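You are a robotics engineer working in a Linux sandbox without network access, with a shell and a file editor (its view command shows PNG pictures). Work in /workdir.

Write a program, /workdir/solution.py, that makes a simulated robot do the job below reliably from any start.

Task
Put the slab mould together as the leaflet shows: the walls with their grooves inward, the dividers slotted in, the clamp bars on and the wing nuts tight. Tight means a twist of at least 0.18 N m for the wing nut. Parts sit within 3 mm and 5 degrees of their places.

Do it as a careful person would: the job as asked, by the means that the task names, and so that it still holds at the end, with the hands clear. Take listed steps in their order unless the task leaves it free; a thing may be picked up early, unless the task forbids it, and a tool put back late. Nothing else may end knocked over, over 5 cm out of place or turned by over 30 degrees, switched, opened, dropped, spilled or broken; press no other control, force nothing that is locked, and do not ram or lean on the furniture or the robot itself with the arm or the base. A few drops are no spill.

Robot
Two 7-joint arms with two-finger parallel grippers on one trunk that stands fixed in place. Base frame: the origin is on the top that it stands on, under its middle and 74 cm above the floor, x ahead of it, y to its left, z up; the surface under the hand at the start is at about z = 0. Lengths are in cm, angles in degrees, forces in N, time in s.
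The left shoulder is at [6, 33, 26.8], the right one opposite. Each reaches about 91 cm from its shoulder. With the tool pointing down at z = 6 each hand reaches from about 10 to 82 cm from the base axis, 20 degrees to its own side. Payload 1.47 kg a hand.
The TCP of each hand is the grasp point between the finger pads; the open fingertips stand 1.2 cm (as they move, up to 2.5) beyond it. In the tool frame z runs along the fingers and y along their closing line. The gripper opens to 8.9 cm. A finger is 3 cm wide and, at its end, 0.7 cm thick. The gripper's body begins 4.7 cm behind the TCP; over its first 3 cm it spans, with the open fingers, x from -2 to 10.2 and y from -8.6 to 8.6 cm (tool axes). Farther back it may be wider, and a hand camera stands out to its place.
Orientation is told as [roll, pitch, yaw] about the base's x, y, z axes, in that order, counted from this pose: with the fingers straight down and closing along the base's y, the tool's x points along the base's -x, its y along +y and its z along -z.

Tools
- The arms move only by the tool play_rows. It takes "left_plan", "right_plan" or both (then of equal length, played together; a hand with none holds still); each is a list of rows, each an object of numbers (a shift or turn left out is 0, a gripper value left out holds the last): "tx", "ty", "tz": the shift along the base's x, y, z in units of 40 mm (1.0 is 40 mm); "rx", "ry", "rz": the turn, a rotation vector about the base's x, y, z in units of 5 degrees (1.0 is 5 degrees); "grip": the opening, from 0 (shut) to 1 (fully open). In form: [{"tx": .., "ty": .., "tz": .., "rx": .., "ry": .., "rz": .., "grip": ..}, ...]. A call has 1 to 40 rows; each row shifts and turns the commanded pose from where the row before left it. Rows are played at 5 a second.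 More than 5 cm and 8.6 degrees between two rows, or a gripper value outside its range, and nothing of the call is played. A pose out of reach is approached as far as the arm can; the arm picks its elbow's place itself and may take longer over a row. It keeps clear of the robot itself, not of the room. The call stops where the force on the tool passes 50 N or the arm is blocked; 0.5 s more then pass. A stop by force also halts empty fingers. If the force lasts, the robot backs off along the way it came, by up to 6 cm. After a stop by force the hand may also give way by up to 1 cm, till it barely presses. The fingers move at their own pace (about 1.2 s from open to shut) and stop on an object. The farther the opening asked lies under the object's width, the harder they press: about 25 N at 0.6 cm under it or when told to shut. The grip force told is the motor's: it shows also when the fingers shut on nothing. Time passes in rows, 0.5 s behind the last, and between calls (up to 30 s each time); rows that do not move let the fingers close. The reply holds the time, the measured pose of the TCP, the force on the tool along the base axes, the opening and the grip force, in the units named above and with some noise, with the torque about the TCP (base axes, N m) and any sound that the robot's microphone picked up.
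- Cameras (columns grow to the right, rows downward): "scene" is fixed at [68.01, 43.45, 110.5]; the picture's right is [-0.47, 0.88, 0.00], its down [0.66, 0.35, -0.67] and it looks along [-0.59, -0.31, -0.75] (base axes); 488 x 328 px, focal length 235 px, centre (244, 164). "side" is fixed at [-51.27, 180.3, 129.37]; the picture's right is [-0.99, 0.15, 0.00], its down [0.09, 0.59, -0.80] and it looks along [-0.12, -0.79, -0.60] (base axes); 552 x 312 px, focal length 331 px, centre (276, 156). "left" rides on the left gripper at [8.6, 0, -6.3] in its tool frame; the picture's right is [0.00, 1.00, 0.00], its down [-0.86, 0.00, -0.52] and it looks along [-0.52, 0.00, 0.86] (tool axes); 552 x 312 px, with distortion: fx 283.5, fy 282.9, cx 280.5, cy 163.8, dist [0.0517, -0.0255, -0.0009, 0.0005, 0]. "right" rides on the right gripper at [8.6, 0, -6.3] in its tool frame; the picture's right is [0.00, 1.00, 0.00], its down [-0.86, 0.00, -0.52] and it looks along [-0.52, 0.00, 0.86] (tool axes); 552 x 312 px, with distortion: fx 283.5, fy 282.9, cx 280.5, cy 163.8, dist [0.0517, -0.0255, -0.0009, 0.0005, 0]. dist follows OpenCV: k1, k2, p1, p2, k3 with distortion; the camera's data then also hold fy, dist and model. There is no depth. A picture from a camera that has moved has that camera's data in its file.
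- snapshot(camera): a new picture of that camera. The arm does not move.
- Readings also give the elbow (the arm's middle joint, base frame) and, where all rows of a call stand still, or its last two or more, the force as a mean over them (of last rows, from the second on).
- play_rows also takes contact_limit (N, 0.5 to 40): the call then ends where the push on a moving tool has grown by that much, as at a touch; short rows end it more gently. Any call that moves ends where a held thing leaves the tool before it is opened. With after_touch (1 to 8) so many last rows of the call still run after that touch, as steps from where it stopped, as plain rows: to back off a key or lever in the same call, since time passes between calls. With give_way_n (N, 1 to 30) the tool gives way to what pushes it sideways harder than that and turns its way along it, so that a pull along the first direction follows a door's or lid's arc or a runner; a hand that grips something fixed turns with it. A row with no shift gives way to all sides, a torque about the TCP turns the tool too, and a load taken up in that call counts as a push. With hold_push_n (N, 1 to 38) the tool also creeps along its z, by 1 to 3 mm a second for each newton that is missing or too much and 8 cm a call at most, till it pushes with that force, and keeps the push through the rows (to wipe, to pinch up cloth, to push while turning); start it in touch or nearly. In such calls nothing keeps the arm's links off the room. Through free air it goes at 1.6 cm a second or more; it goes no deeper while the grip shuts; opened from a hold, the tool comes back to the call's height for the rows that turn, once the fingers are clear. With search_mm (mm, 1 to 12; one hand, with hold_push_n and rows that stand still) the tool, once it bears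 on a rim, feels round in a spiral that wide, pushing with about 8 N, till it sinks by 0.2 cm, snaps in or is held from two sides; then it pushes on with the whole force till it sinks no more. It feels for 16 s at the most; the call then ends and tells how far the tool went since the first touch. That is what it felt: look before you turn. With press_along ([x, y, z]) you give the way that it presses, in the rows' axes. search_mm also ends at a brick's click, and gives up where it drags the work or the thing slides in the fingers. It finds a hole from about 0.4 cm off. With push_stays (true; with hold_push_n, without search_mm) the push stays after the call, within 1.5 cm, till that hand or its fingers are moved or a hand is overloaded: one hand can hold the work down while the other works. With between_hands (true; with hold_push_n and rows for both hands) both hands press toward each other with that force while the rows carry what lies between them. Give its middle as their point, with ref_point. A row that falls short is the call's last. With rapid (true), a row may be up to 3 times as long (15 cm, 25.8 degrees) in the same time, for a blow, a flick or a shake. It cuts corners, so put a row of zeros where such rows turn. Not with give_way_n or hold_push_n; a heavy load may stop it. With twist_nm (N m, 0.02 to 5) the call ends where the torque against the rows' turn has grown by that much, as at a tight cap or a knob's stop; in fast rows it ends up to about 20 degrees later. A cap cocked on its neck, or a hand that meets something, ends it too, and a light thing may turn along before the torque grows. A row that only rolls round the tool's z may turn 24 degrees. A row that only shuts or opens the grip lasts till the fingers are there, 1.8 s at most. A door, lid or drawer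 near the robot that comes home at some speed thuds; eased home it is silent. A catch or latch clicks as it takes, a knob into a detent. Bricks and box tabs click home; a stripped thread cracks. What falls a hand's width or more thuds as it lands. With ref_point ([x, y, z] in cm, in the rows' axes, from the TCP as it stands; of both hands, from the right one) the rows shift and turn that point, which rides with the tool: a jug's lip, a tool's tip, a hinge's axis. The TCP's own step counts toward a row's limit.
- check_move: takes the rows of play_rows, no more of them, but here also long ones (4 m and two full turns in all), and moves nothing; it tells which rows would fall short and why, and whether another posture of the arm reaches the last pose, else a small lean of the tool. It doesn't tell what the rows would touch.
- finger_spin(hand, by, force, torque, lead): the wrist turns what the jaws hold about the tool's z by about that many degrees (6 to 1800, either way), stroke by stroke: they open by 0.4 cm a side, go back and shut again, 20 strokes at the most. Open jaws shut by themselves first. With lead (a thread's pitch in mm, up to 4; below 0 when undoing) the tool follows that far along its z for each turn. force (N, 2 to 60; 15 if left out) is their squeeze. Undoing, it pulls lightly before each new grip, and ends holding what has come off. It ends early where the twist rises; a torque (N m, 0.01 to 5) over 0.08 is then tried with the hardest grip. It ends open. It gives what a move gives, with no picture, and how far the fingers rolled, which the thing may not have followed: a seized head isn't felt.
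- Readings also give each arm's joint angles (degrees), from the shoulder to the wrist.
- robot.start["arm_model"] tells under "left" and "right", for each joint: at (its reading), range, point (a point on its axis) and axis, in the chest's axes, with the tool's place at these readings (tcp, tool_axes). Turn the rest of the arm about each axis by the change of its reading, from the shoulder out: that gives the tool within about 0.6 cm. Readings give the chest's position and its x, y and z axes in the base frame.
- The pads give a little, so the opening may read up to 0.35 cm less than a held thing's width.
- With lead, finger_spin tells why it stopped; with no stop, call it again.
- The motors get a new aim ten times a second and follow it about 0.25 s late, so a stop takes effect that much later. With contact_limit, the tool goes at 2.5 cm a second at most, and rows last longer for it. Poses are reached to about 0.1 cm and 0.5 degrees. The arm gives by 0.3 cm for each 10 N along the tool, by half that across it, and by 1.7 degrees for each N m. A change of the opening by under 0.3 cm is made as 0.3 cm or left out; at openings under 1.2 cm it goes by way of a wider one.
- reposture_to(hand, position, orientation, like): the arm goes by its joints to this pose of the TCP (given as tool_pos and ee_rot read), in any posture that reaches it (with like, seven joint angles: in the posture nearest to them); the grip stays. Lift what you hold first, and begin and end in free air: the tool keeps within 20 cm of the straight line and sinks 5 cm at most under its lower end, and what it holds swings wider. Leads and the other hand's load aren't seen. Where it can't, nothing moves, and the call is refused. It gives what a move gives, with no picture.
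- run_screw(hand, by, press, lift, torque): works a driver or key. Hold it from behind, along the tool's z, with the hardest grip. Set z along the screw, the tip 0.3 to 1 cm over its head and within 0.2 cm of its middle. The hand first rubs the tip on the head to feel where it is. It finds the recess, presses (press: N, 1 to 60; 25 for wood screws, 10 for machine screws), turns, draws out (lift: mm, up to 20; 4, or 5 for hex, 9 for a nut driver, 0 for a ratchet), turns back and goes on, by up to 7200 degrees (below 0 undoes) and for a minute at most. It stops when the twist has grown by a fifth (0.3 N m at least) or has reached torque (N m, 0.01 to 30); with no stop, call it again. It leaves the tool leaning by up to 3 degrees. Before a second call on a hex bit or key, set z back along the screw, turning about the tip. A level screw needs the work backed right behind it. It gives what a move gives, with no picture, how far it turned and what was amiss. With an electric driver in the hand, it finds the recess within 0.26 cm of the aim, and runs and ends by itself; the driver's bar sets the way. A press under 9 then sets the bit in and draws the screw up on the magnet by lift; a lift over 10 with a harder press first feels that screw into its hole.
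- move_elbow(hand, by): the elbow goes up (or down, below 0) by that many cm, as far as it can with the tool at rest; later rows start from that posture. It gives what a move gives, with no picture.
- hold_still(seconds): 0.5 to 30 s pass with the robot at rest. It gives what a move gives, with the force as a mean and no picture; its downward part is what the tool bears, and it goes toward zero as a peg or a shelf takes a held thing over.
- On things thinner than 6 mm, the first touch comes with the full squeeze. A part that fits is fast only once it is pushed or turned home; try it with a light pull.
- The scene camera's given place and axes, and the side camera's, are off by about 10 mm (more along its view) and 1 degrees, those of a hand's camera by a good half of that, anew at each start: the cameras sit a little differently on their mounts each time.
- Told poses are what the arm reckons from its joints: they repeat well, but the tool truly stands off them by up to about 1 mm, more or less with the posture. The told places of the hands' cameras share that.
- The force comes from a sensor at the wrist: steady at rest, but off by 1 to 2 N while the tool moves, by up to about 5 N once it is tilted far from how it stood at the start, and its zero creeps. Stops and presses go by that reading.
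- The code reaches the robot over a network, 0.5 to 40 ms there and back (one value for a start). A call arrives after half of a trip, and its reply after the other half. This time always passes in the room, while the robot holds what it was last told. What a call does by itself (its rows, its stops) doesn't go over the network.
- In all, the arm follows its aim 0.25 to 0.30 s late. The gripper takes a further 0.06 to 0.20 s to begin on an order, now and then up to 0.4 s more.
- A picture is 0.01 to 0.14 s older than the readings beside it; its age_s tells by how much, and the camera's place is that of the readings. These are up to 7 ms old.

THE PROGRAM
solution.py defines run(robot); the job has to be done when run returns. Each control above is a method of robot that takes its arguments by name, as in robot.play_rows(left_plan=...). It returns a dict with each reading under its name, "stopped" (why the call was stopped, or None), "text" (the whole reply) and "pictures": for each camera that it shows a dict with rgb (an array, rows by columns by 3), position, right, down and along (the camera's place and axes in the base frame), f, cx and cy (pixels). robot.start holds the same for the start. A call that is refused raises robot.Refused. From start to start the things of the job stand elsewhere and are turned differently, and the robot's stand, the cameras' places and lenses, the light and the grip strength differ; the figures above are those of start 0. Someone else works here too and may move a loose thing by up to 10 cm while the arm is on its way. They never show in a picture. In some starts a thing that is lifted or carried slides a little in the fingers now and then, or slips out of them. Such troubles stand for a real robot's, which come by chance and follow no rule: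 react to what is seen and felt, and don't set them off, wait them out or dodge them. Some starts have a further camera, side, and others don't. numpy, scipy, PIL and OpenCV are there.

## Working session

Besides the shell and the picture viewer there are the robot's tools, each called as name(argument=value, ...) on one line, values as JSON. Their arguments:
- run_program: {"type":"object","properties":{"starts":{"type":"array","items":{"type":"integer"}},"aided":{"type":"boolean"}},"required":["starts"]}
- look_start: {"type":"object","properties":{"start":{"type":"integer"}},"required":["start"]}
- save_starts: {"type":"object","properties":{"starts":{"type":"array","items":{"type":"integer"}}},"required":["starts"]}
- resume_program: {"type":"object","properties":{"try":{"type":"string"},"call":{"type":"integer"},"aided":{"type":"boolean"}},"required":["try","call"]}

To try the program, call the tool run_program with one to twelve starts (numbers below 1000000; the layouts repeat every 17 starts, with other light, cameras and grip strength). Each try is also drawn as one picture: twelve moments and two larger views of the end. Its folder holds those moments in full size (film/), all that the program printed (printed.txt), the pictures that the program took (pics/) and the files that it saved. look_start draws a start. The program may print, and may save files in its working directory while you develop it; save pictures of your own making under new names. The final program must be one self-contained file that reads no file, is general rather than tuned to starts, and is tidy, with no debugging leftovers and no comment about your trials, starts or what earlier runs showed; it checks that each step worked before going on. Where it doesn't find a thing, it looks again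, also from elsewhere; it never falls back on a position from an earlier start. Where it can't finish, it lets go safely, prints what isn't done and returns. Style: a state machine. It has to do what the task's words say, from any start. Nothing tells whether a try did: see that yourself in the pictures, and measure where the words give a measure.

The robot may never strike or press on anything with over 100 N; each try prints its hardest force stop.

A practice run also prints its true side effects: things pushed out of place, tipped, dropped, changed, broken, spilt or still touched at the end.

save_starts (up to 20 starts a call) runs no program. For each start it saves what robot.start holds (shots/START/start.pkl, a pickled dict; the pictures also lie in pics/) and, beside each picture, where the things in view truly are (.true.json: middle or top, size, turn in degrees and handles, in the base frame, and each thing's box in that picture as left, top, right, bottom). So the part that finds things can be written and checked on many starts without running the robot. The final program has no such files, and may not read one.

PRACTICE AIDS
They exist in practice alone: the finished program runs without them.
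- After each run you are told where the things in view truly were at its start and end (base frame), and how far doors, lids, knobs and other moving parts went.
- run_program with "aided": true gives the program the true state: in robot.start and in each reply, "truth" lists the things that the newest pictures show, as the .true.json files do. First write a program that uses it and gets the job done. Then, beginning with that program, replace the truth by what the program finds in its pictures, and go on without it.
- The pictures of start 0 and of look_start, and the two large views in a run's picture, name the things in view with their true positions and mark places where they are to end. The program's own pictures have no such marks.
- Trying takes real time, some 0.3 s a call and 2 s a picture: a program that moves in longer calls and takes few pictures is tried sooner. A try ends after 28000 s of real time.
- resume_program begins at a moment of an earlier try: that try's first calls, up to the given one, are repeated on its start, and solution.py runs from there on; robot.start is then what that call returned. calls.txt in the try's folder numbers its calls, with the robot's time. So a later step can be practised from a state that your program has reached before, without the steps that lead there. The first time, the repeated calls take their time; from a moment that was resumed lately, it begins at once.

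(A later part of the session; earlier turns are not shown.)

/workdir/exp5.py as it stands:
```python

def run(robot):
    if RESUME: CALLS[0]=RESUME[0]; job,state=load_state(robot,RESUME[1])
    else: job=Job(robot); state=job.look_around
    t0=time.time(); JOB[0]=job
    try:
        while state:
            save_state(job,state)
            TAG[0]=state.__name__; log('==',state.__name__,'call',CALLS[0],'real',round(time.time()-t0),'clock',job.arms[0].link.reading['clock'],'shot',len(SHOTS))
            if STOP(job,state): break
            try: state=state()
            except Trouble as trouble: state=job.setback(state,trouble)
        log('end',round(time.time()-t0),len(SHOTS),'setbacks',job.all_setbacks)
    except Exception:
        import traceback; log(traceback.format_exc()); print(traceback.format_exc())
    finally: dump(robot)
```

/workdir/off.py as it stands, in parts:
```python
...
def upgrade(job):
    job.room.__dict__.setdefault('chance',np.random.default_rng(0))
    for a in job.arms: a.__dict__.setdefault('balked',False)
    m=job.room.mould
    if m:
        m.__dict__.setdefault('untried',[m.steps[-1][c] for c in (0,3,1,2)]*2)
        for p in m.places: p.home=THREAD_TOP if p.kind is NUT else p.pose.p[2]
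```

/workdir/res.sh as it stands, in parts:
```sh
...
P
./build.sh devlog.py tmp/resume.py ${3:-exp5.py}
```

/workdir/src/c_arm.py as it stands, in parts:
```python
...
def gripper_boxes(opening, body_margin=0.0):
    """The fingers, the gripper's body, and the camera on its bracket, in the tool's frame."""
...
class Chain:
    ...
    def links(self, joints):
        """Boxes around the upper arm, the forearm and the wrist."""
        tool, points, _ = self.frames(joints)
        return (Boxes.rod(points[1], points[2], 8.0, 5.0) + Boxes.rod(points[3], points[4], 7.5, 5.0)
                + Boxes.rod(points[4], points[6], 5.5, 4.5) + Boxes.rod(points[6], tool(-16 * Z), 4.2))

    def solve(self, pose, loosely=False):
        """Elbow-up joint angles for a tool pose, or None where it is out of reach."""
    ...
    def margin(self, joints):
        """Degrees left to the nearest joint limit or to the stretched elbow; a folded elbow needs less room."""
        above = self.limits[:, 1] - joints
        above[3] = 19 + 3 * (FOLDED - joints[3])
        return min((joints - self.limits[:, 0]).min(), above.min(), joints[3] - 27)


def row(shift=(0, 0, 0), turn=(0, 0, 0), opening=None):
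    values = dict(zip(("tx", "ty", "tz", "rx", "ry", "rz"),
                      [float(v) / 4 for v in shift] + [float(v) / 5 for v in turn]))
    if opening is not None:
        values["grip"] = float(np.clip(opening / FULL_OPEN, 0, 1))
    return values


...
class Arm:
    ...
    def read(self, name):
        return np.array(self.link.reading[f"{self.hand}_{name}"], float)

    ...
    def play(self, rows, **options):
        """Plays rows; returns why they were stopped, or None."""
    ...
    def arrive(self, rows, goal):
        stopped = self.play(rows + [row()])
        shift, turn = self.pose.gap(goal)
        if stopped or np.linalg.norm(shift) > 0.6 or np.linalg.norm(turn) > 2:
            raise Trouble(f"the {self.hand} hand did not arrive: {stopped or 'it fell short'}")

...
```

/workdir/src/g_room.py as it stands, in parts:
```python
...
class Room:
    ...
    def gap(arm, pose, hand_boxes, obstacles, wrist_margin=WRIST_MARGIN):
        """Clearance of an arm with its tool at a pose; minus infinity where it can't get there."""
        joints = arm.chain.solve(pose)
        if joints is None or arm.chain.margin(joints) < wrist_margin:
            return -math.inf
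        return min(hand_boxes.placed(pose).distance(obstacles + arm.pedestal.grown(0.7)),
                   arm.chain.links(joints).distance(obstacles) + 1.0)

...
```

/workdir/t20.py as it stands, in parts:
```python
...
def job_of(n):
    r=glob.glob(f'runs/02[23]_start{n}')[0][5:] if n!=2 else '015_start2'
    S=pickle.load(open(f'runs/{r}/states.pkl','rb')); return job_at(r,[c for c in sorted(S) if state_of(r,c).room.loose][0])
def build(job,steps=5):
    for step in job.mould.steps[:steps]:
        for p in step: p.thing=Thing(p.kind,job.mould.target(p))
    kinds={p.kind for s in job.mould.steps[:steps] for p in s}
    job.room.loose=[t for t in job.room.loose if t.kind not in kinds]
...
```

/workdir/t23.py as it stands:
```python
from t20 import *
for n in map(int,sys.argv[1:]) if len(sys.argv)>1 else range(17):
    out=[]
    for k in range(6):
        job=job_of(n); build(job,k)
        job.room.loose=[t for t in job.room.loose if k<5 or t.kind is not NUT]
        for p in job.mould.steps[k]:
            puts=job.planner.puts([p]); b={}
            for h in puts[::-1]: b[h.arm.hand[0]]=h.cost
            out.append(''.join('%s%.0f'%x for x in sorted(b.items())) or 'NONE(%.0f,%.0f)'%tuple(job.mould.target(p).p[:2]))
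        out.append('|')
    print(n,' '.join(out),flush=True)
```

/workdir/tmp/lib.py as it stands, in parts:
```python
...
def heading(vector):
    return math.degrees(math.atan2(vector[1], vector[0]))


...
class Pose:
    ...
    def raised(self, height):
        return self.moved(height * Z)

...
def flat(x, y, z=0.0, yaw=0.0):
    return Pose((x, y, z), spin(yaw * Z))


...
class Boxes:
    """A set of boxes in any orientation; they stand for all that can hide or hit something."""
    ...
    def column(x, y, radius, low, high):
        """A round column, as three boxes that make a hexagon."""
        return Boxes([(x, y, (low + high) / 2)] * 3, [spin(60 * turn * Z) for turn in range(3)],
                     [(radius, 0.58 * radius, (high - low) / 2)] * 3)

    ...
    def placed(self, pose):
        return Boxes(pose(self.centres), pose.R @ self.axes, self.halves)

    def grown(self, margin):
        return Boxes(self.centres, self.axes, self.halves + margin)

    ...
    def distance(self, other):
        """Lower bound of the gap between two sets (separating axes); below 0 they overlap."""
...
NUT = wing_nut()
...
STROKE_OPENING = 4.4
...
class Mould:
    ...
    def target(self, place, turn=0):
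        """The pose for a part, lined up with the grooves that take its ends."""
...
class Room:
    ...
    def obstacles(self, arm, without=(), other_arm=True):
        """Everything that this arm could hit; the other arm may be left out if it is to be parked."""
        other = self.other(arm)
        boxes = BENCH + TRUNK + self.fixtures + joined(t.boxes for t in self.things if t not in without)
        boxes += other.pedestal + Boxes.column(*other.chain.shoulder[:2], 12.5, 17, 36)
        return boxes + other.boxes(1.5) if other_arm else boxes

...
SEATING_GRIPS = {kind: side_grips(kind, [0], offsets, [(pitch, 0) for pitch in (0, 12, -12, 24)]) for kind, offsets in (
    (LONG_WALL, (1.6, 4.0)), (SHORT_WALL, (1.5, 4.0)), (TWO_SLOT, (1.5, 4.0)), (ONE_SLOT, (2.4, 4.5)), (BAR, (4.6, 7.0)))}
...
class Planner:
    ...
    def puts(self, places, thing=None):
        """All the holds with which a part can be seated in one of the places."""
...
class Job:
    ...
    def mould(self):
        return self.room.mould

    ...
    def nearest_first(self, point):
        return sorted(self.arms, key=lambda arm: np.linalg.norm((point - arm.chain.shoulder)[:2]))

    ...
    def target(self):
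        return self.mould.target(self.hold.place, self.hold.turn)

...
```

```bash
cd /workdir && cat > t24.py <<'E'
from t20 import *
for n in map(int,sys.argv[1:]):
    job=job_of(n); build(job,5); room=job.room
    room.loose=[t for t in room.loose if t.kind is not NUT]
    for p in job.mould.steps[5]:
        if job.planner.puts([p]): continue
        t=job.mould.target(p); arm=job.nearest_first(t.p)[0]
        print(n,t.p,arm.hand,'r %.1f'%np.linalg.norm((t.p-arm.chain.shoulder)[:2]))
        obs=room.obstacles(arm,[],False); hand=gripper_boxes(STROKE_OPENING,.7)
        az=heading(t.p-arm.chain.shoulder)
        for up in (0,2.5,7):
            line=[]
            for roll in range(30,331,30):
                pose=(flat(*t.p,az+roll)@SEATING_GRIPS[NUT][0].pose).raised(up)
                j=arm.chain.solve(pose,True)
                if j is None: line.append('-'); continue
                h=hand.placed(pose)
                line.append('%d:q%.0f m%.0f h%.1f p%.1f l%.1f'%(roll,j[3],arm.chain.margin(j),h.distance(obs),h.distance(arm.pedestal.grown(.7)),arm.chain.links(j).distance(obs)+1))
            print('  up',up,' | '.join(line[::2]))
E
python t24.py 4 7 11 13 16
```

```text
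4 [ 19.322 -22.495   8.186] right r 17.0
  up 0 30:q181 m14 h1.4 p-1.4 l11.6 | 90:q181 m14 h1.4 p-0.6 l11.6 | 150:q181 m14 h1.4 p1.1 l11.6 | 210:q181 m14 h1.4 p2.2 l11.6 | 270:q181 m14 h1.4 p-0.6 l11.6 | 330:q181 m14 h1.4 p-1.7 l11.6
  up 2.5 30:q177 m25 h2.7 p-1.4 l14.1 | 90:q177 m25 h2.7 p-0.6 l14.1 | 150:q177 m25 h2.7 p1.1 l14.1 | 210:q177 m25 h2.7 p2.2 l14.1 | 270:q177 m25 h2.7 p-0.6 l14.1 | 330:q177 m25 h2.7 p-1.7 l14.1
  up 7 30:q170 m25 h7.2 p-1.4 l16.8 | 90:q170 m46 h7.2 p-0.6 l16.8 | 150:q170 m46 h7.2 p1.1 l16.8 | 210:q170 m46 h7.2 p2.2 l16.8 | 270:q170 m46 h7.2 p-0.6 l16.8 | 330:q170 m25 h7.2 p-1.7 l16.8
7 [ 19.067 -24.516   8.097] right r 15.6
  up 0 30:q183 m8 h1.4 p-2.6 l10.4 | 90:q183 m8 h1.4 p-2.0 l10.4 | 150:q183 m8 h1.4 p0.3 l10.4 | 210:q183 m8 h1.4 p0.8 l10.4 | 270:q183 m8 h1.4 p-2.0 l10.4 | 330:q183 m8 h1.4 p-2.8 l10.4
  up 2.5 30:q179 m20 h2.7 p-2.6 l10.5 | 90:q179 m20 h2.7 p-2.0 l10.5 | 150:q179 m20 h2.7 p0.3 l10.5 | 210:q179 m20 h2.7 p0.8 l10.5 | 270:q179 m20 h2.7 p-2.0 l10.5 | 330:q179 m20 h2.7 p-2.8 l10.5
  up 7 30:q171 m25 h7.2 p-2.6 l10.4 | 90:q171 m41 h7.2 p-2.0 l10.4 | 150:q171 m41 h7.2 p0.3 l10.4 | 210:q171 m41 h7.2 p0.8 l10.4 | 270:q171 m41 h7.2 p-2.0 l10.4 | 330:q171 m25 h7.2 p-2.8 l10.4
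7 [ 19.186 -42.516   8.097] right r 16.3
  up 0 30:q182 m11 h1.4 p-2.3 l9.7 | 90:q182 m11 h1.4 p-1.3 l9.7 | 150:q182 m11 h1.4 p1.5 l9.7 | 210:q182 m11 h1.4 p0.7 l9.7 | 270:q182 m11 h1.4 p-1.3 l9.7 | 330:q182 m11 h1.4 p-2.0 l9.7
  up 2.5 30:q178 m22 h2.7 p-2.3 l9.9 | 90:q178 m22 h2.7 p-1.3 l9.9 | 150:q178 m22 h2.7 p1.5 l9.9 | 210:q178 m22 h2.7 p0.7 l9.9 | 270:q178 m22 h2.7 p-1.3 l9.9 | 330:q178 m22 h2.7 p-2.0 l9.9
  up 7 30:q170 m25 h7.2 p-2.3 l9.8 | 90:q170 m44 h7.2 p-1.3 l9.8 | 150:q170 m44 h7.2 p1.5 l9.8 | 210:q170 m44 h7.2 p0.7 l9.8 | 270:q170 m44 h7.2 p-1.3 l9.8 | 330:q170 m25 h7.2 p-2.0 l9.8
11 [ 22.    -31.272   8.135] right r 16.1
  up 0 30:q182 m10 h1.4 p-2.9 l11.6 | 90:q182 m10 h1.4 p-0.4 l11.6 | 150:q182 m11 h1.4 p1.2 l11.6 | 210:q182 m11 h1.4 p0.4 l11.6 | 270:q182 m11 h1.4 p-0.4 l11.6 | 330:q182 m11 h1.4 p-2.1 l11.6
  up 2.5 30:q178 m22 h2.7 p-2.9 l14.1 | 90:q178 m22 h2.7 p-0.4 l14.1 | 150:q178 m22 h2.7 p1.2 l14.1 | 210:q178 m22 h2.7 p0.4 l14.1 | 270:q178 m22 h2.7 p-0.4 l14.1 | 330:q178 m22 h2.7 p-2.1 l14.1
  up 7 30:q170 m25 h7.2 p-2.9 l15.7 | 90:q170 m43 h7.2 p-0.4 l15.7 | 150:q170 m43 h7.2 p1.2 l15.7 | 210:q170 m43 h7.2 p0.4 l15.7 | 270:q170 m43 h7.2 p-0.4 l15.7 | 330:q170 m25 h7.2 p-2.1 l15.7
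13 [19.176 37.041  8.231] left r 13.8
  up 0 30:q184 m3 h1.4 p-4.6 l10.7 | 90:q184 m3 h1.4 p-3.5 l10.7 | 150:q184 m3 h1.4 p-0.8 l10.7 | 210:q184 m3 h1.4 p-1.8 l10.6 | 270:q184 m3 h1.4 p-3.5 l10.7 | 330:q184 m3 h1.4 p-3.7 l10.7
  up 2.5 30:q180 m16 h2.7 p-4.6 l11.0 | 90:q180 m16 h2.7 p-3.5 l11.0 | 150:q180 m16 h2.7 p-0.8 l11.0 | 210:q180 m16 h2.7 p-1.8 l11.0 | 270:q180 m16 h2.7 p-3.5 l11.0 | 330:q180 m16 h2.7 p-3.7 l11.0
  up 7 30:q172 m25 h7.2 p-4.6 l11.0 | 90:q172 m35 h7.2 p-3.5 l11.0 | 150:q172 m35 h7.2 p-0.8 l11.0 | 210:q172 m35 h7.2 p-1.8 l11.0 | 270:q172 m35 h7.2 p-3.5 l11.0 | 330:q172 m25 h7.2 p-3.7 l11.0
16 [ 21.91  -40.614   8.203] right r 17.7
  up 0 30:q180 m17 h1.4 p-0.8 l11.6 | 90:q180 m17 h1.4 p0.1 l11.6 | 150:q180 m17 h1.4 p2.0 l11.6 | 210:q180 m17 h1.4 p2.7 l11.6 | 270:q180 m17 h1.4 p0.1 l11.6 | 330:q180 m17 h1.4 p-1.0 l11.6
  up 2.5 30:q176 m25 h2.7 p-0.8 l14.1 | 90:q176 m28 h2.7 p0.1 l14.1 | 150:q176 m28 h2.7 p2.0 l14.1 | 210:q176 m28 h2.7 p2.7 l14.1 | 270:q176 m28 h2.7 p0.1 l14.1 | 330:q176 m25 h2.7 p-1.0 l14.1
  up 7 30:q169 m25 h7.2 p-0.8 l14.1 | 90:q169 m49 h7.2 p0.1 l14.1 | 150:q169 m49 h7.2 p2.0 l14.1 | 210:q169 m49 h7.2 p2.7 l14.1 | 270:q169 m49 h7.2 p0.1 l14.1 | 330:q169 m25 h7.2 p-1.0 l14.1
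```

```bash
cd /workdir && python - <<'E'
p='src/c_arm.py'; s=open(p).read()
s=s.replace('''        self.pedestal = Boxes.column(*self.chain.shoulder[:2], 6.4, 0, 1.5) + \\
            Boxes.column(*self.chain.shoulder[:2], 5.0, 0, 15) + Boxes.column(*self.chain.shoulder[:2], 7.5, 15, 33)
''','''        column = functools.partial(Boxes.column, *self.chain.shoulder[:2])
        self.stem = column(6.4, 0, 1.5) + column(5.0, 0, 33)
        self.pedestal = self.stem + column(7.5, 15, 33)
''')
s=s.replace('''        stopped = self.play(rows + [row()])
        shift, turn = self.pose.gap(goal)
''','''        stopped = self.play(rows + [row()])
        shift, turn = self.pose.gap(goal)
''')
open(p,'w').write(s)
p='src/g_room.py'; s=open(p).read()
s=s.replace("arm.pedestal.grown(0.7)","arm.stem.grown(0.4)")
open(p,'w').write(s)
p='off.py'; s=open(p).read()
s=s.replace("    for a in job.arms: a.__dict__.setdefault('balked',False)\n","    for a in job.arms: a.__dict__.setdefault('balked',False); c=functools.partial(Boxes.column,*a.chain.shoulder[:2]); a.stem=c(6.4,0,1.5)+c(5,0,33)\n")
open(p,'w').write(s)
p='devlog.py'; s=open(p).read()
s=s.replace("    for a in job.arms: a.__dict__.setdefault('balked',False)\n","    for a in job.arms: a.__dict__.setdefault('balked',False); c=functools.partial(Boxes.column,*a.chain.shoulder[:2]); a.stem=c(6.4,0,1.5)+c(5,0,33)\n")
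open(p,'w').write(s)
E
./build.sh devlog.py exp5.py; python t23.py 4 5 7 8  > tmp/a.txt & cd /workdir; python t23.py 10 11 13 16; wait; cat tmp/a.txt; cat runs/026_start13/out.txt | cut -c1-260 | head -30; cat runs/024_start13/out.txt | cut -c1-260 | head -60
```

```text
10 l2r1 l0r0 | l0r0 l0r1 | l0r1 | l0r1 l0r1 | l0r0 l1r1 | l0r1 l0r0 r3 l1r0 |
11 l3r2 l1r0 | l0r1 l2r1 | l1r1 | l0r1 l1r1 | l0r0 l3r1 | r1 l0r0 r5 r0 |
13 l6 l1r2 | l1 l1r0 | l1r1 | l1r1 l1r1 | l1 l1r0 | NONE(19,37) l0 l2 l0r1 |
16 r5 l3r1 | l1r1 r1 | l2r1 | l1r1 r1 | l1r1 r1 | r2 l1r0 r3 r0 |
4 l1r1 l0r0 | l0r0 l0r1 | l0r1 | l0r1 l0r1 | l0r0 l1r1 | l0r1 l0r0 r4 l1r0 |
5 l0r1 l0r0 | l0r0 l1r1 | l0r1 | l0r1 l0r1 | l0r0 l1r1 | l0r1 l0r0 r3 l1r0 |
7 NONE(21,-34) l3r1 | l1r1 r1 | l2r1 | l1r1 r1 | l1r1 r1 | NONE(19,-25) l1r0 r5 r0 |
8 l2r1 l0r0 | l0r0 l0r1 | l0r1 | l0r1 l0r1 | l0r0 l1r1 | l0r1 l0r0 r5 l1r0 |
   reposture right [  1.  -30.4 -28.2 123.  -13.6  84.4 -10.9]
way [ 1.    -0.026  0.   ] [30.035 27.871  0.031] 89.11083920954748
   reposture left [ -5.2 -49.   12.8 149.6   9.7  78.9   0.2]
pressed left [30.11 27.82  3.89] [  0.1   0.2 178.6] [ 11.2 -19.2   1.2 173.9   1.1  25.    9.9] F [ 0.3 -0.4  0.6] T [0.07 0.02 0.  ] w 8.89 0.2
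drag left [31.95 27.77  3.73] [  0.1   0.1 178.6] [ 10.6 -14.4   0.9 170.3   0.7  24.1   9.4] F [-5.5 -0.1  9.3] T [-0.05 -0.1  -0.03] w 9.08 2.5
drag 263.6 [31.95 27.77  3.73] [  0.1   0.1 178.6] [ 11. -14.   1. 170.   1.  24.   9.] [ 3.82 33.29 56.5 ] 
[{'name': 'slab mould base', 'centre': [30.0, 27.9, 4.7], 'size': [24.4, 24.8, 9.4], 'yaw': -91.0, 'tilt': 0, 'foot_top_z': [0.0, 9.4]}]
  mould q 0.44 n 628 [ 0.016 -0.324  0.03  -0.128  0.04   0.075] [0.004 0.005 0.004 0.04  0.041 0.029]
   TROUBLE the mould is not where it was
[31.835 27.824  0.031] 89.11083920954748
pressed left [31.82 27.81  3.9 ] [ -0.2   0.  178.6] [ 10.2 -15.2   1.5 170.5   0.5  24.7   9.8] F [-0.4 -0.3  0.7] T [0. 0. 0.] w 8.89 0.0
drag left [33.83 27.67  3.53] [  0.    0.1 178. ] [  9.9 -10.1   1.1 166.7   0.6  23.3   8.4] F [-8.2 -1.4 14.6] T [-0.29 -0.13 -0.18] w 9.16 2.1
drag 273.2 [33.83 27.67  3.53] [  0.    0.1 178. ] [ 10. -10.   1. 167.   1.  23.   8.] [ 6.01 32.91 56.59] 
   TROUBLE the left hand did not arrive: stopped in row 2 (left hand): the held thing left the tool; the commanded pose is now the measured one
     from [  9.9 -10.1   1.1 166.7   0.6  23.3   8.4] goal [33.83 27.67 11.53] [ 10.826 -27.407   0.    162.964  -0.024  44.336   8.826]
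     at left [33.89 27.69  7.79] [ -0.3  -0.2 178.4] [  9.7 -20.    1.3 165.    0.3  35.3   9.1] F [ 0.  -0.1  0. ] T [0.03 0.04 0.01] w 8.89 0.0
      stopped in row 2 (left hand): the held thing left the tool; the commanded pose is now the measured onecat: runs/024_start13/out.txt: No such file or directory
```

```bash
cd /workdir && cat src/f_find.py src/f_strays.py
```

```text
# ---------------------------------------------------------------- finding things

def warmth(colours):
    return (colours[..., 0] - colours[..., 2]) / (colours[..., 0] + colours[..., 2] + 10)


def not_brown(colours):
    return -np.clip(warmth(colours), 0, 0.4)


def paleness(colours):
    high, low = colours.max(-1), colours.min(-1)
    return np.clip(low / (high + 5), 0.55, 0.85) + 0.1 * np.log(low + 20)


def tinted(tint):
    return lambda colours: np.log(np.maximum(colours @ tint.astype(np.float32), 0) + 25)


class TopView:
    """A feature of the pictures, gathered on a level plane."""

    def __init__(self, views, feature, frame, halves, step, hiding=Boxes()):
        self.frame, self.step = frame, step
        self.counts = np.round(np.array(halves) / step).astype(int)
        xs, ys = (np.arange(-count, count + 1) * step for count in self.counts)
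        points = frame(np.stack(np.meshgrid(xs, ys, [0.0]), -1)[:, :, 0])
        total, self.weight = np.zeros((2, len(ys), len(xs)), np.float32)
        for view in views:
            pixels = view.project(points)
            rays = view.pose.p - points
            trust = sample(view.free_mask(hiding), pixels) * (30 * rays[..., 2] / (rays * rays).sum(-1)) ** 2
            total += trust * sample(feature(view.colours()), pixels)
            self.weight += trust
        known = self.weight > 0.01
        self.values = total / np.maximum(self.weight, 1e-6)
        self.values[~known] = np.median(self.values[known]) if known.any() else 0

    def place(self, column, line):
        return self.frame(np.r_[(np.array([column, line]) - self.counts) * self.step, 0])

    def search(self, pairs, angles, count, apart=2.0):
        """Best places for a pattern of patches (x, y, length, width): in each pair the first outshines the second."""
        side = int(np.hypot(*self.counts)) + 1
        border = int(max(max(abs(x), abs(y)) for pair in pairs for x, y, _, _ in pair) / self.step) + 1
        inner, found = 2 * side + 1, []
        for angle in angles:
            turn = spin(angle * Z)[:2, :2]
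            warp = np.c_[turn, self.counts - turn @ np.full(2, side + border)]
            turned = cv2.warpAffine(self.values, warp, (inner + 2 * border,) * 2, borderMode=cv2.BORDER_REPLICATE,
                                    flags=cv2.INTER_LINEAR | cv2.WARP_INVERSE_MAP)
            means = {size: cv2.blur(turned, tuple(2 * int(extent / self.step / 2) + 1 for extent in size))
                     for size in {patch[2:] for pair in pairs for patch in pair}}

            def mean(patch):
                left, top = (border + round(at / self.step) for at in patch[:2])
                return means[patch[2:]][top:top + inner, left:left + inner]

            steps = [mean(bright) - mean(dark) for bright, dark in pairs]
            score = 0.75 * functools.reduce(cv2.min, steps) + 0.25 / len(steps) * sum(steps)
            for _ in range(count):
                _, best, _, at = cv2.minMaxLoc(score)
                cv2.circle(score, at, round(apart / self.step), -9.0, -1)
                centre = self.place(*warp @ np.r_[np.add(at, border), 1])
                found.append((best, Pose(centre, self.frame.R @ spin(angle * Z))))
        best_apart = []
        for score, pose in sorted(found, key=lambda each: -each[0]):
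            if all(np.linalg.norm(pose.p - other.p) > apart for _, other in best_apart):
                best_apart.append((score, pose))
                if len(best_apart) == count:
                    break
        return best_apart


def strip_pattern(length, width):
    """A strip that outshines its sides, third by third, and what lies beyond its ends."""
    third, core, flank = length / 3, 0.7 * width, 0.5
    pairs = [((x * third, 0, third, core), (x * third, side * (width / 2 + 0.45), third, flank))
             for x in (-1, 0, 1) for side in (-1, 1)]
    return pairs + [((end * (length / 2 - 0.7), 0, 0.8, core), (end * (length / 2 + 0.7), 0, 0.8, core))
                    for end in (-1, 1)]


def find_base(views):
    """The base, roughly and up to a quarter turn: a pale square within a brown frame."""
    pairs = [((7 * x, 7 * y) + size, (10.3 * x, 10.3 * y) + size)
             for x, y, size in ((1, 0, (2, 13)), (-1, 0, (2, 13)), (0, 1, (13, 2)), (0, -1, (13, 2)))]
    plan = TopView(views, not_brown, flat(30, 0, FLOOR_TOP), (70, 100), 0.4)
    score, pose = plan.search(pairs, np.arange(0, 90, 3), 1)[0]
    return pose.at_height(0) if score > 0.12 else None


def find_leaflet(views, base):
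    """The middle of the leaflet's foot, with y pointing away from the reader."""
    pairs = [((x, 1.2, 13, 1.2), (x, -0.9, 13, 0.8)) for x in (-13.5, 0, 13.5)]
    pairs += [((end * 19, 1.5, 2.4, 2), (end * 23.5, 0.5, 2.4, 2)) for end in (-1, 1)]
    plan = TopView(views, paleness, base, (40, 40), 0.4)
    score, pose = plan.search(pairs, np.arange(0, 360, 1.5), 1)[0]
    return pose if score > 0.05 else None


def leaflet_boxes(foot):
    """The leaning leaflet with its stand, and the room's wall behind it."""
    sheet = Boxes.spanning((-22.5, 22.5, 0, 8, 0, 30)).placed(Pose(R=spin(-26.8 * X)))
    return (sheet + Boxes.spanning((-22.5, 22.5, 12, 20, 0, 27), (-200, 200, 19.5, 40, 0, 150))).placed(foot)


def white_balance(views, base, eye):
    """Learns a camera's colour cast from the mould's white floor."""
    grid = np.linspace(-6, 6, 9)
    points = base(np.stack(np.meshgrid(grid, grid, [FLOOR_TOP]), -1).reshape(-1, 3))
    seen = [np.zeros((0, 3))]
    for view in views:
        if view.eye is eye:
            pixels = view.project(points)[None]
            seen.append(sample(view.rgb, pixels)[sample(view.free_mask(), pixels) > 0.99])
    seen = np.vstack(seen)
    seen = seen[(seen.max(1) < 250) & (seen.min(1) > 60)]
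    if len(seen) > 20:
        eye.balance = np.median(seen.mean(1, keepdims=True) / seen, 0).astype(np.float32)


def notch_evidence(views, thing, scenery):
    """How clearly the grooves or slots show that a part would have on its upper side."""
    gaps = thing.outline.gaps
    if not len(gaps):
        return 0.13
    feature = tinted(thing.outline.tint[0])
    blockers = joined(other.boxes for other in scenery if other is not thing)
    points = thing.pose(np.r_[gaps, gaps + 1.2 * X, gaps - 1.2 * X])
    total = weight = 0.0
    for view in views:
        pixels = view.project(points)
        usable = view.within(pixels) & ~(blockers + view.robot_boxes).hide(points, view.pose.p)
        usable = usable.reshape(3, -1).all(0)
        if usable.any():
            values = sample(feature(view.colours(0.3)), pixels[None]).reshape(3, -1)
            trust = np.linalg.norm(thing.pose.p - view.pose.p) ** -4
            total += trust * (values[1:].mean(0) - values[0])[usable].sum()
            weight += trust * usable.sum()
    return total / weight if weight else 0.0


def right_way_round(views, thing, kinds, axes, scenery):
    """Of the parts that have a thing's shape, half turned or not, the one whose notches show best."""
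    poses = [thing.pose] + [thing.pose @ Pose().turned(180 * axis, thing.kind.middle) for axis in axes]
    options = [Thing(kind, pose) for kind in kinds for pose in poses]
    log('    notches', [round(notch_evidence(views, option, scenery), 2) for option in options])
    return max(options, key=lambda option: notch_evidence(views, option, scenery))


LOOSE = (1.0, 1.0, 0.3, 0.3, 1.0, 4.0)


def find_standing(views, kinds, frame, halves, scenery, count):
    """Parts of like shape that stand upright on a level frame."""
    kind, found = kinds[0], []
    plan = TopView(views, tinted(kind.outlines[0].tint[0]), frame.raised(kind.height), halves, 0.15)
    for score, pose in plan.search(strip_pattern(kind.length, kind.width), np.arange(0, 180, 1.5), count):
        thing = Thing(kind, pose.raised(-kind.height))
        group = Group([thing], LOOSE)
        fit(views, [group], scenery, reaches=FINE)
        log('  standing', kind.name, '%.2f %.2f' % (score, group.quality), thing.pose.p, round(thing.pose.yaw, 1))
        apart = joined(other.boxes for other in scenery).distance(thing.boxes) > -0.1
        if score > 0.15 and group.found and apart:
            found.append(right_way_round(views, thing, kinds, [Z], scenery))
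    return found


def holder_boxes(parts, bench, width, rim):
    """The holder of a row of parts: its plate, which begins by the rim's width before the first part, and its pegs."""
    first = min(parts, key=lambda part: abs(bench.local(part.pose.p)[0]))
    frame = flat(*first.pose.p, heading(first.pose.R[:, 0] * np.sign(first.pose.R[:, 0] @ bench.R[:, 1])))
    away = -np.sign(frame.local(bench.p)[1])
    boxes = Boxes.spanning((-17, 11, -rim * away, (width - rim) * away, -HOLDER_TOP, -0.1)).placed(frame)
    for part in parts:
        half = part.kind.width / 2 + 0.65
        boxes += Boxes.spanning(*[(x - 0.75, x + 0.75, -half, half, 0, 1.1) for x in (-5.5, 5.5)]).placed(part.pose)
    free_spots = frame([(x, away * (share * width - rim), 0) for x in (-11.5, 0) for share in (0.25, 0.5, 0.75)])
    return boxes, list(free_spots)


# ---------------------------------------------------------------- finding parts that have fallen or been moved

def anneal(score, start, spread, rounds=12, count=300):
    """The best pose near a start by a narrowing random search; the spread holds 3 shifts and 3 turns."""
    chance = np.random.default_rng(0)
    mean, root = np.zeros(6), np.diag(np.array(spread, float))
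    for _ in range(rounds):
        steps = mean + chance.standard_normal((count, 6)) @ root.T
        steps[0] = mean
        turns = Rotation.from_rotvec(steps[:, 3:], degrees=True).as_matrix()
        scores = score(start(steps[:, :3]), start.R @ turns)
        elite = steps[np.argsort(-scores)[:count // 10]]
        root = np.linalg.cholesky(0.7 * np.cov(elite.T) + 0.3 * root @ root.T + 1e-8 * np.eye(6))
        mean = elite.mean(0)
    return scores.max(), start @ Pose(mean[:3], spin(mean[3:]))


def face_scorer(views, kind, width, depth, blur):
    """Scores poses of a part's middle by how much its upper face, so wide, outshines what lies around it."""
    feature, inset = tinted(kind.outlines[0].tint[0]), min(2 * blur, width / 2)
    images = [cv2.GaussianBlur(feature(view.colours()), (0, 0), 6 * blur) for view in views]
    masks = [view.free_mask() for view in views]
    edge = [(x, side * width / 2, 0, side) for x in np.linspace(-0.45, 0.45, 9) * kind.length for side in (1, -1)]
    edge += [(side * kind.length / 2, y * width, side, 0) for y in (-0.25, 0, 0.25) for side in (1, -1)]
    edge, outward = (np.c_[half, np.zeros(len(edge))] for half in np.hsplit(np.array(edge), 2))
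    probes = np.r_[edge - inset * outward, edge + 2 * blur * outward] + depth / 2 * Z

    def score(centres, axes):
        points = centres[:, None] + probes @ axes.transpose(0, 2, 1)
        total = weight = 0.0
        for view, image, mask in zip(views, images, masks):
            pixels = view.project(points)
            inside, outside = np.hsplit(sample(image, pixels), 2)
            free = np.minimum(*np.hsplit(sample(mask, pixels), 2))
            total, weight = total + free * np.tanh((inside - outside) / 0.3), weight + free
        return (total / (weight + 1)).mean(1)
    return score


ANYHOW = (1.0, 1.0, 1.0, 15.0, 6.0, 4.0)


def find_stray(views, kind, point, radius, scenery):
    """A part near a point that is not yet among the scenery, however it lies; None if there is none."""
    blockers = joined(thing.boxes for thing in scenery)
    feature, trials = tinted(kind.outlines[0].tint[0]), []
    plans = [TopView(views, feature, flat(*point[:2], height), (radius + 12,) * 2, 0.2) for height in np.arange(1, 13, 1.6)]
    for quarter, width, depth in ((0, kind.width, kind.height), (90, kind.height, kind.width)):
        seeds = [seed for plan in plans
                 for seed in plan.search(strip_pattern(kind.length, 0.85 * width), np.arange(0, 180, 3), 4)]
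        seeds = [pose.backed(depth / 2) for _, pose in sorted(seeds, key=lambda seed: -seed[0])]
        seeds = [pose for pose in seeds if all(np.linalg.norm((pose.p - thing.middle)[:2]) > 1 for thing in scenery[1:])]
        rough, fine = (face_scorer(views, kind, width, depth, blur) for blur in (0.4, 0.2))
        for seed in seeds[:10]:
            _, pose = anneal(rough, seed, (1.0, 0.6, 1.0, 20 if width > 2 else 3, 7, 3), 7, 200)
            score, pose = anneal(fine, pose, (0.3, 0.2, 0.3, 8 if width > 2 else 3, 2, 1), 6, 150)
            trials.append((score, (pose @ Pose(R=spin(quarter * X))).backed(kind.height / 2)))
    found = []
    for score, pose in sorted(trials, key=lambda trial: -trial[0])[:6]:
        thing = Thing(kind, pose)
        fit(views, [Group([thing], ANYHOW, pose.backed(-kind.height / 2))], scenery)
        thing = right_way_round(views, thing, [kind], [X, Y, Z], scenery)
        group = Group([thing], ANYHOW, thing.pose.backed(-kind.height / 2))
        fit(views, [group], scenery, reaches=FINE)
        overlap = -(blockers + BENCH).distance(thing.boxes)
        log('   stray %.2f q %.2f %.2f overlap %.2f' % (score, group.quality, group.ends_quality, overlap), thing.middle, thing.pose.R[2], group.spread)
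        if group.found and overlap < 0.35:
            thing.views = views
            found.append((score + group.quality, thing))
    return max(found, key=lambda each: each[0])[1] if found else None


# ---------------------------------------------------------------- following a part whose pose is nearly known

def refit(thing, views, doubt, frame, scenery=()):
    """Moves a part to where the views show it, by the doubt in a frame; tells whether they do."""
    others = [other for other in scenery if other is not thing]
    if thing.kind is NUT:
        sight = NutSight(views, thing.middle, joined(other.boxes for other in others))
        if not sight.views:
            return False
        pose = sight.adjust(thing.pose, doubt, frame)
        found = sight.quality(pose) > 0.5
        log('   refit nut q %.2f' % sight.quality(pose), len(sight.views), thing.pose.gap(pose))
    else:
        group = Group([Thing(thing.kind, thing.pose)], doubt, frame)
        fit(views, [group], others)
        pose, found = group.things[0].pose, group.found
        log('   refit q %.2f %.2f' % (group.quality, group.ends_quality), group.seen, group.total, group.spread)
    if found:
        thing.pose = pose
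    return found


def relocate(thing, view, scenery):
    """Takes a close view of a resting part into account; tells whether the part is still there."""
    if thing.kind is NUT:
        sight = NutSight([view] + thing.views, thing.middle, joined(t.boxes for t in scenery if t is not thing))
        if len(sight.views) > 1:
            before, thing.pose = thing.pose, sight.locate(thing.middle, 0.3)[1].pose
            thing.relabel(before.R)
    return refit(thing, [view], (1, 1, 0.03, 0, 0, 3), thing.stance, scenery)
```

```bash
cd /workdir && cat src/e_camera.py; ls runs; cat shots/7/*scene*.true.json 2>/dev/null | head -c 1500
```

```text
# ---------------------------------------------------------------- pictures

class Eye:
    """What has been learnt about a hand's camera: how it sits on its mount, and its colour cast."""

    def __init__(self):
        self.error = np.zeros(6)
        self.balance = np.ones(3, np.float32)

    @property
    def correction(self):
        return Pose(self.error[:3], spin(self.error[3:]))


class View:
    """One picture of a hand's camera, with the robot's parts that stood in its way."""

    def __init__(self, picture, eye, robot_boxes):
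        self.rgb = np.asarray(picture["rgb"], np.uint8)
        self.eye, self.robot_boxes = eye, robot_boxes
        axes = np.c_[picture["right"], picture["down"], picture["along"]]
        self.told = Pose(picture["position"], Rotation.from_matrix(axes).as_matrix())
        self.focal = np.array([picture["f"], picture.get("fy", picture["f"])], float)
        self.centre = np.array([picture["cx"], picture["cy"]], float) - 0.5
        self.lens = np.array(picture.get("dist", np.zeros(5)), float)
        self.size = np.array(self.rgb.shape[1::-1])

    @property
    def pose(self):
        return self.told @ self.eye.correction

    def colours(self, blur=0.7):
        return cv2.GaussianBlur(self.rgb * self.eye.balance, (0, 0), blur)

    def project(self, points):
        """Pixels of points; those behind the camera or far off its axis land outside the picture."""
        local = self.pose.local(points)
        x, y = np.moveaxis(local[..., :2] / np.maximum(local[..., 2:], 1e-3), -1, 0)
        k1, k2, p1, p2, k3 = self.lens
        r2 = np.minimum(x * x + y * y, 2.0)
        gain = 1 + r2 * (k1 + r2 * (k2 + r2 * k3))
        bent = np.stack([x * gain + 2 * p1 * x * y + p2 * (r2 + 2 * x * x),
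                         y * gain + 2 * p2 * x * y + p1 * (r2 + 2 * y * y)], -1)
        return np.where((r2 < 2.0)[..., None], bent * self.focal + self.centre, -1000.0)

    def within(self, pixels, border=2.0):
        return ((pixels > border) & (pixels < self.size - 1 - border)).all(-1)

    def free_mask(self, others=Boxes()):
        """1 where neither the robot nor one of the other boxes is in the picture."""
        mask = np.pad(np.ones(self.size[::-1] - 4, np.float32), 2)
        for corners in self.pose.local((self.robot_boxes + others).corners()):
            front, back = corners[corners[:, 2] > 0.5], corners[corners[:, 2] <= 0.5]
            if len(front):
                cuts = [a + (b - a) * (a[2] - 0.5) / (a[2] - b[2]) for a in front for b in back]
                points = np.vstack([front] + cuts)
                pixels = points[:, :2] / points[:, 2:] * self.focal * 1.015 + self.centre
                cv2.fillConvexPoly(mask, cv2.convexHull(pixels.round().astype(np.int32)), 0.0)
        return mask


def sample(image, pixels, how=cv2.INTER_LINEAR):
    """Values of an image at pixels given as a table (rows, columns, 2)."""
    return cv2.remap(image, pixels.astype(np.float32), None, how)


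# ---------------------------------------------------------------- fitting edges

GLARE = 0.17  # pixels by which a bright face seems larger than it is


class Match:
    """The edges in a view that lie nearest to a thing's outline."""

    def __init__(self, view, colours, thing, blockers, reach):
        outline, camera = thing.outline, view.pose
        edges = outline.seen_from(thing.pose.local(camera.p))
        points = thing.pose(edges)
        at = view.project(points)
        along = view.project(thing.pose(edges + 0.05 * outline.along)) - at
        scale = np.linalg.norm(along, axis=1) / 0.05 + 1e-9
        along /= 0.05 * scale[:, None]
        normal = along[:, ::-1] * [-1, 1]
        outward = view.project(thing.pose(edges + 0.05 * outline.outward)) - at
        normal *= np.sign((normal * outward).sum(1))[:, None]
        foot = view.project(thing.pose(edges - outline.depth[:, None] * outline.normal))
        flank = ((foot - at) * normal).sum(1)
        usable = view.within(at, reach + 3) & ((flank < 0.3) | (flank > 4) | (scale > 15))
        usable &= (outline.inset * scale > 2) | (outline.inset > 0.08) & (scale > 12) & (outline.inset * scale > 1.2)
        keep = np.flatnonzero(usable)
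        blockers = blockers + view.robot_boxes + thing.boxes.grown(-0.03)
        keep = keep[~blockers.hide(thing.pose(outline.points[keep]), camera.p)]
        self.index, self.points = keep, points[keep]
        self.crosswise = np.abs(outline.along[keep, 0]) < 0.7
        self.offset, self.strength = self._search(colours, at[keep], normal[keep], along[keep],
                                                  outline.tint[keep], reach)
        local, normal = camera.local(self.points), normal[keep]
        pull = np.c_[normal, -(normal * local[:, :2]).sum(1) / local[:, 2]] * view.focal[0] / local[:, 2:]
        self.pull = pull @ camera.R.T

    @staticmethod
    def _search(colours, at, normal, along, tint, reach):
        """Offset in pixels and strength of the best step across each point."""
        if not len(at):
            return np.zeros(0), np.zeros(0)
        offsets = np.arange(-round(2 * reach) - 2, round(2 * reach) + 3) / 2
        line = at[:, None] + offsets[:, None] * normal[:, None]
        profile = sum(sample(colours, line + side * along[:, None], cv2.INTER_CUBIC) for side in (-1, 0, 1)) / 3
        step = profile[:, :-2] - profile[:, 2:]
        size = np.linalg.norm(step, axis=2) * ((step * tint[:, None]).sum(2) > 0)
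        before, peak, after = size[:, :-2], size[:, 1:-1], size[:, 2:]
        offsets = offsets[2:-2]
        merit = peak * ((peak >= before) & (peak > after) & (before > 0) & (after > 0))
        best = np.arange(len(at)), np.argmax(merit * np.exp(-(offsets / reach) ** 2), 1)
        bend = np.minimum(before[best] - 2 * peak[best] + after[best], -1e-6)
        between = np.clip(0.25 * (before[best] - after[best]) / bend, -0.5, 0.5)
        return offsets[best[1]] + between - GLARE, merit[best]

    @property
    def hits(self):
        return (np.abs(self.offset) < 0.8) & (self.strength > 3)

    def rates(self, centre, axes):
        """How the outline's pixels move with a shift (cm) and a turn (degrees) in these axes."""
        return np.c_[self.pull @ axes, np.radians(np.cross(self.points - centre, self.pull)) @ axes]


class Group:
    """Things that a fit moves as one, and how far they may be off: 3 shifts and 3 turns in given axes."""

    def __init__(self, things, doubt, frame=None):
        self.things, self.doubt = list(things), np.maximum(np.array(doubt, float), 1e-4)
        self.frame = frame or self.things[0].pose
        self.total = np.zeros(6)
        self.seen, self.hits = np.zeros((2, 2))
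        self.spread = self.doubt

    def move(self, step):
        motion = self.frame @ Pose(step[:3], spin(step[3:])) @ self.frame.inv()
        for thing in self.things:
            thing.pose = motion @ thing.pose
        self.total += step

    @property
    def quality(self):
        """Share of the outline in sight that was found in its place."""
        return self.hits.sum() / max(self.seen.sum(), 20)

    @property
    def ends_quality(self):
        """The same for the edges that run across, which alone tell the place lengthwise."""
        return (self.hits[1] + 1) / (self.seen[1] + 2)

    @property
    def found(self):
        return self.quality > 0.5 and self.ends_quality > 0.3


RESTING = (1.0, 1.0, 0.0, 0.0, 0.0, 4.0)
MOUNT_DOUBT = np.array([0.6, 0.6, 1.2, 0.7, 0.7, 0.7])
COARSE, FINE = (7, 5, 3, 2, 1.5), (3, 2, 1.5)


def fit(views, groups, scenery=(), eyes=(), reaches=COARSE):
    """Moves the groups, and corrects the eyes, till the outlines lie on the edges in the views."""
    pictures = [view.colours() for view in views]
    moving = [thing for group in groups for thing in group.things]
    everything = moving + [thing for thing in scenery if thing not in moving]
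    doubt = np.concatenate([group.doubt for group in groups] + [MOUNT_DOUBT] * len(eyes))
    for reach in reaches:
        tables, offsets, weights = [], [], []
        for place, group in enumerate(groups):
            group.seen, group.hits = np.zeros((2, 2))
            for thing in (thing for thing in group.things if thing.kind.outlines):
                blockers = joined(other.boxes for other in everything if other is not thing).grown(0.15)
                for view, colours in zip(views, pictures):
                    match = Match(view, colours, thing, blockers, reach)
                    table = np.zeros((len(match.points), len(doubt)))
                    table[:, 6 * place:6 * place + 6] = match.rates(group.frame.p, group.frame.R)
                    if view.eye in eyes:
                        first = 6 * (len(groups) + eyes.index(view.eye))
                        table[:, first:first + 6] = -match.rates(view.pose.p, view.pose.R)
                    tables.append(table)
                    offsets.append(match.offset)
                    weights.append(np.clip((match.strength - 2) / 8, 0, 1) / 0.5 ** 2)
                    group.seen += np.bincount(match.crosswise, minlength=2)
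                    group.hits += np.bincount(match.crosswise, match.hits, 2)
        table, offset, weight = np.vstack(tables), np.concatenate(offsets), np.concatenate(weights)
        total = np.concatenate([group.total for group in groups] + [eye.error for eye in eyes])
        step = np.zeros(len(doubt))
        for scale in np.geomspace(reach, reach / 5, 5):
            trust = weight / (1 + ((offset - table @ step) / scale) ** 2)
            normal = table.T @ (table * trust[:, None]) + np.diag(doubt ** -2)
            step = np.linalg.solve(normal, table.T @ (trust * offset) - total / doubt ** 2)
        spread = np.sqrt(np.diag(np.linalg.inv(normal))).reshape(-1, 6)
        for group, own, own_spread in zip(groups, step.reshape(-1, 6), spread):
            group.move(own)
            group.spread = own_spread
        for eye, own in zip(eyes, step.reshape(-1, 6)[len(groups):]):
            eye.error = eye.error + own
002_start0
003_start0
004_start0
005_start0
006_start0
007_start0
008_start0
009_start0
010_start1
010_start13
011_start1
011_start13
012_start1
012_start13
013_start0
014_start0
015_start0
015_start2
016_start0
017_start0
018_start2
019_start2
020_start2
021_start2
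022_start0
022_start1
022_start3
022_start4
022_start5
022_start6
022_start7
022_start8
023_start10
023_start11
023_start12
023_start13
023_start14
023_start15
023_start16
023_start9
024_start0
025_start13
026_start13
```

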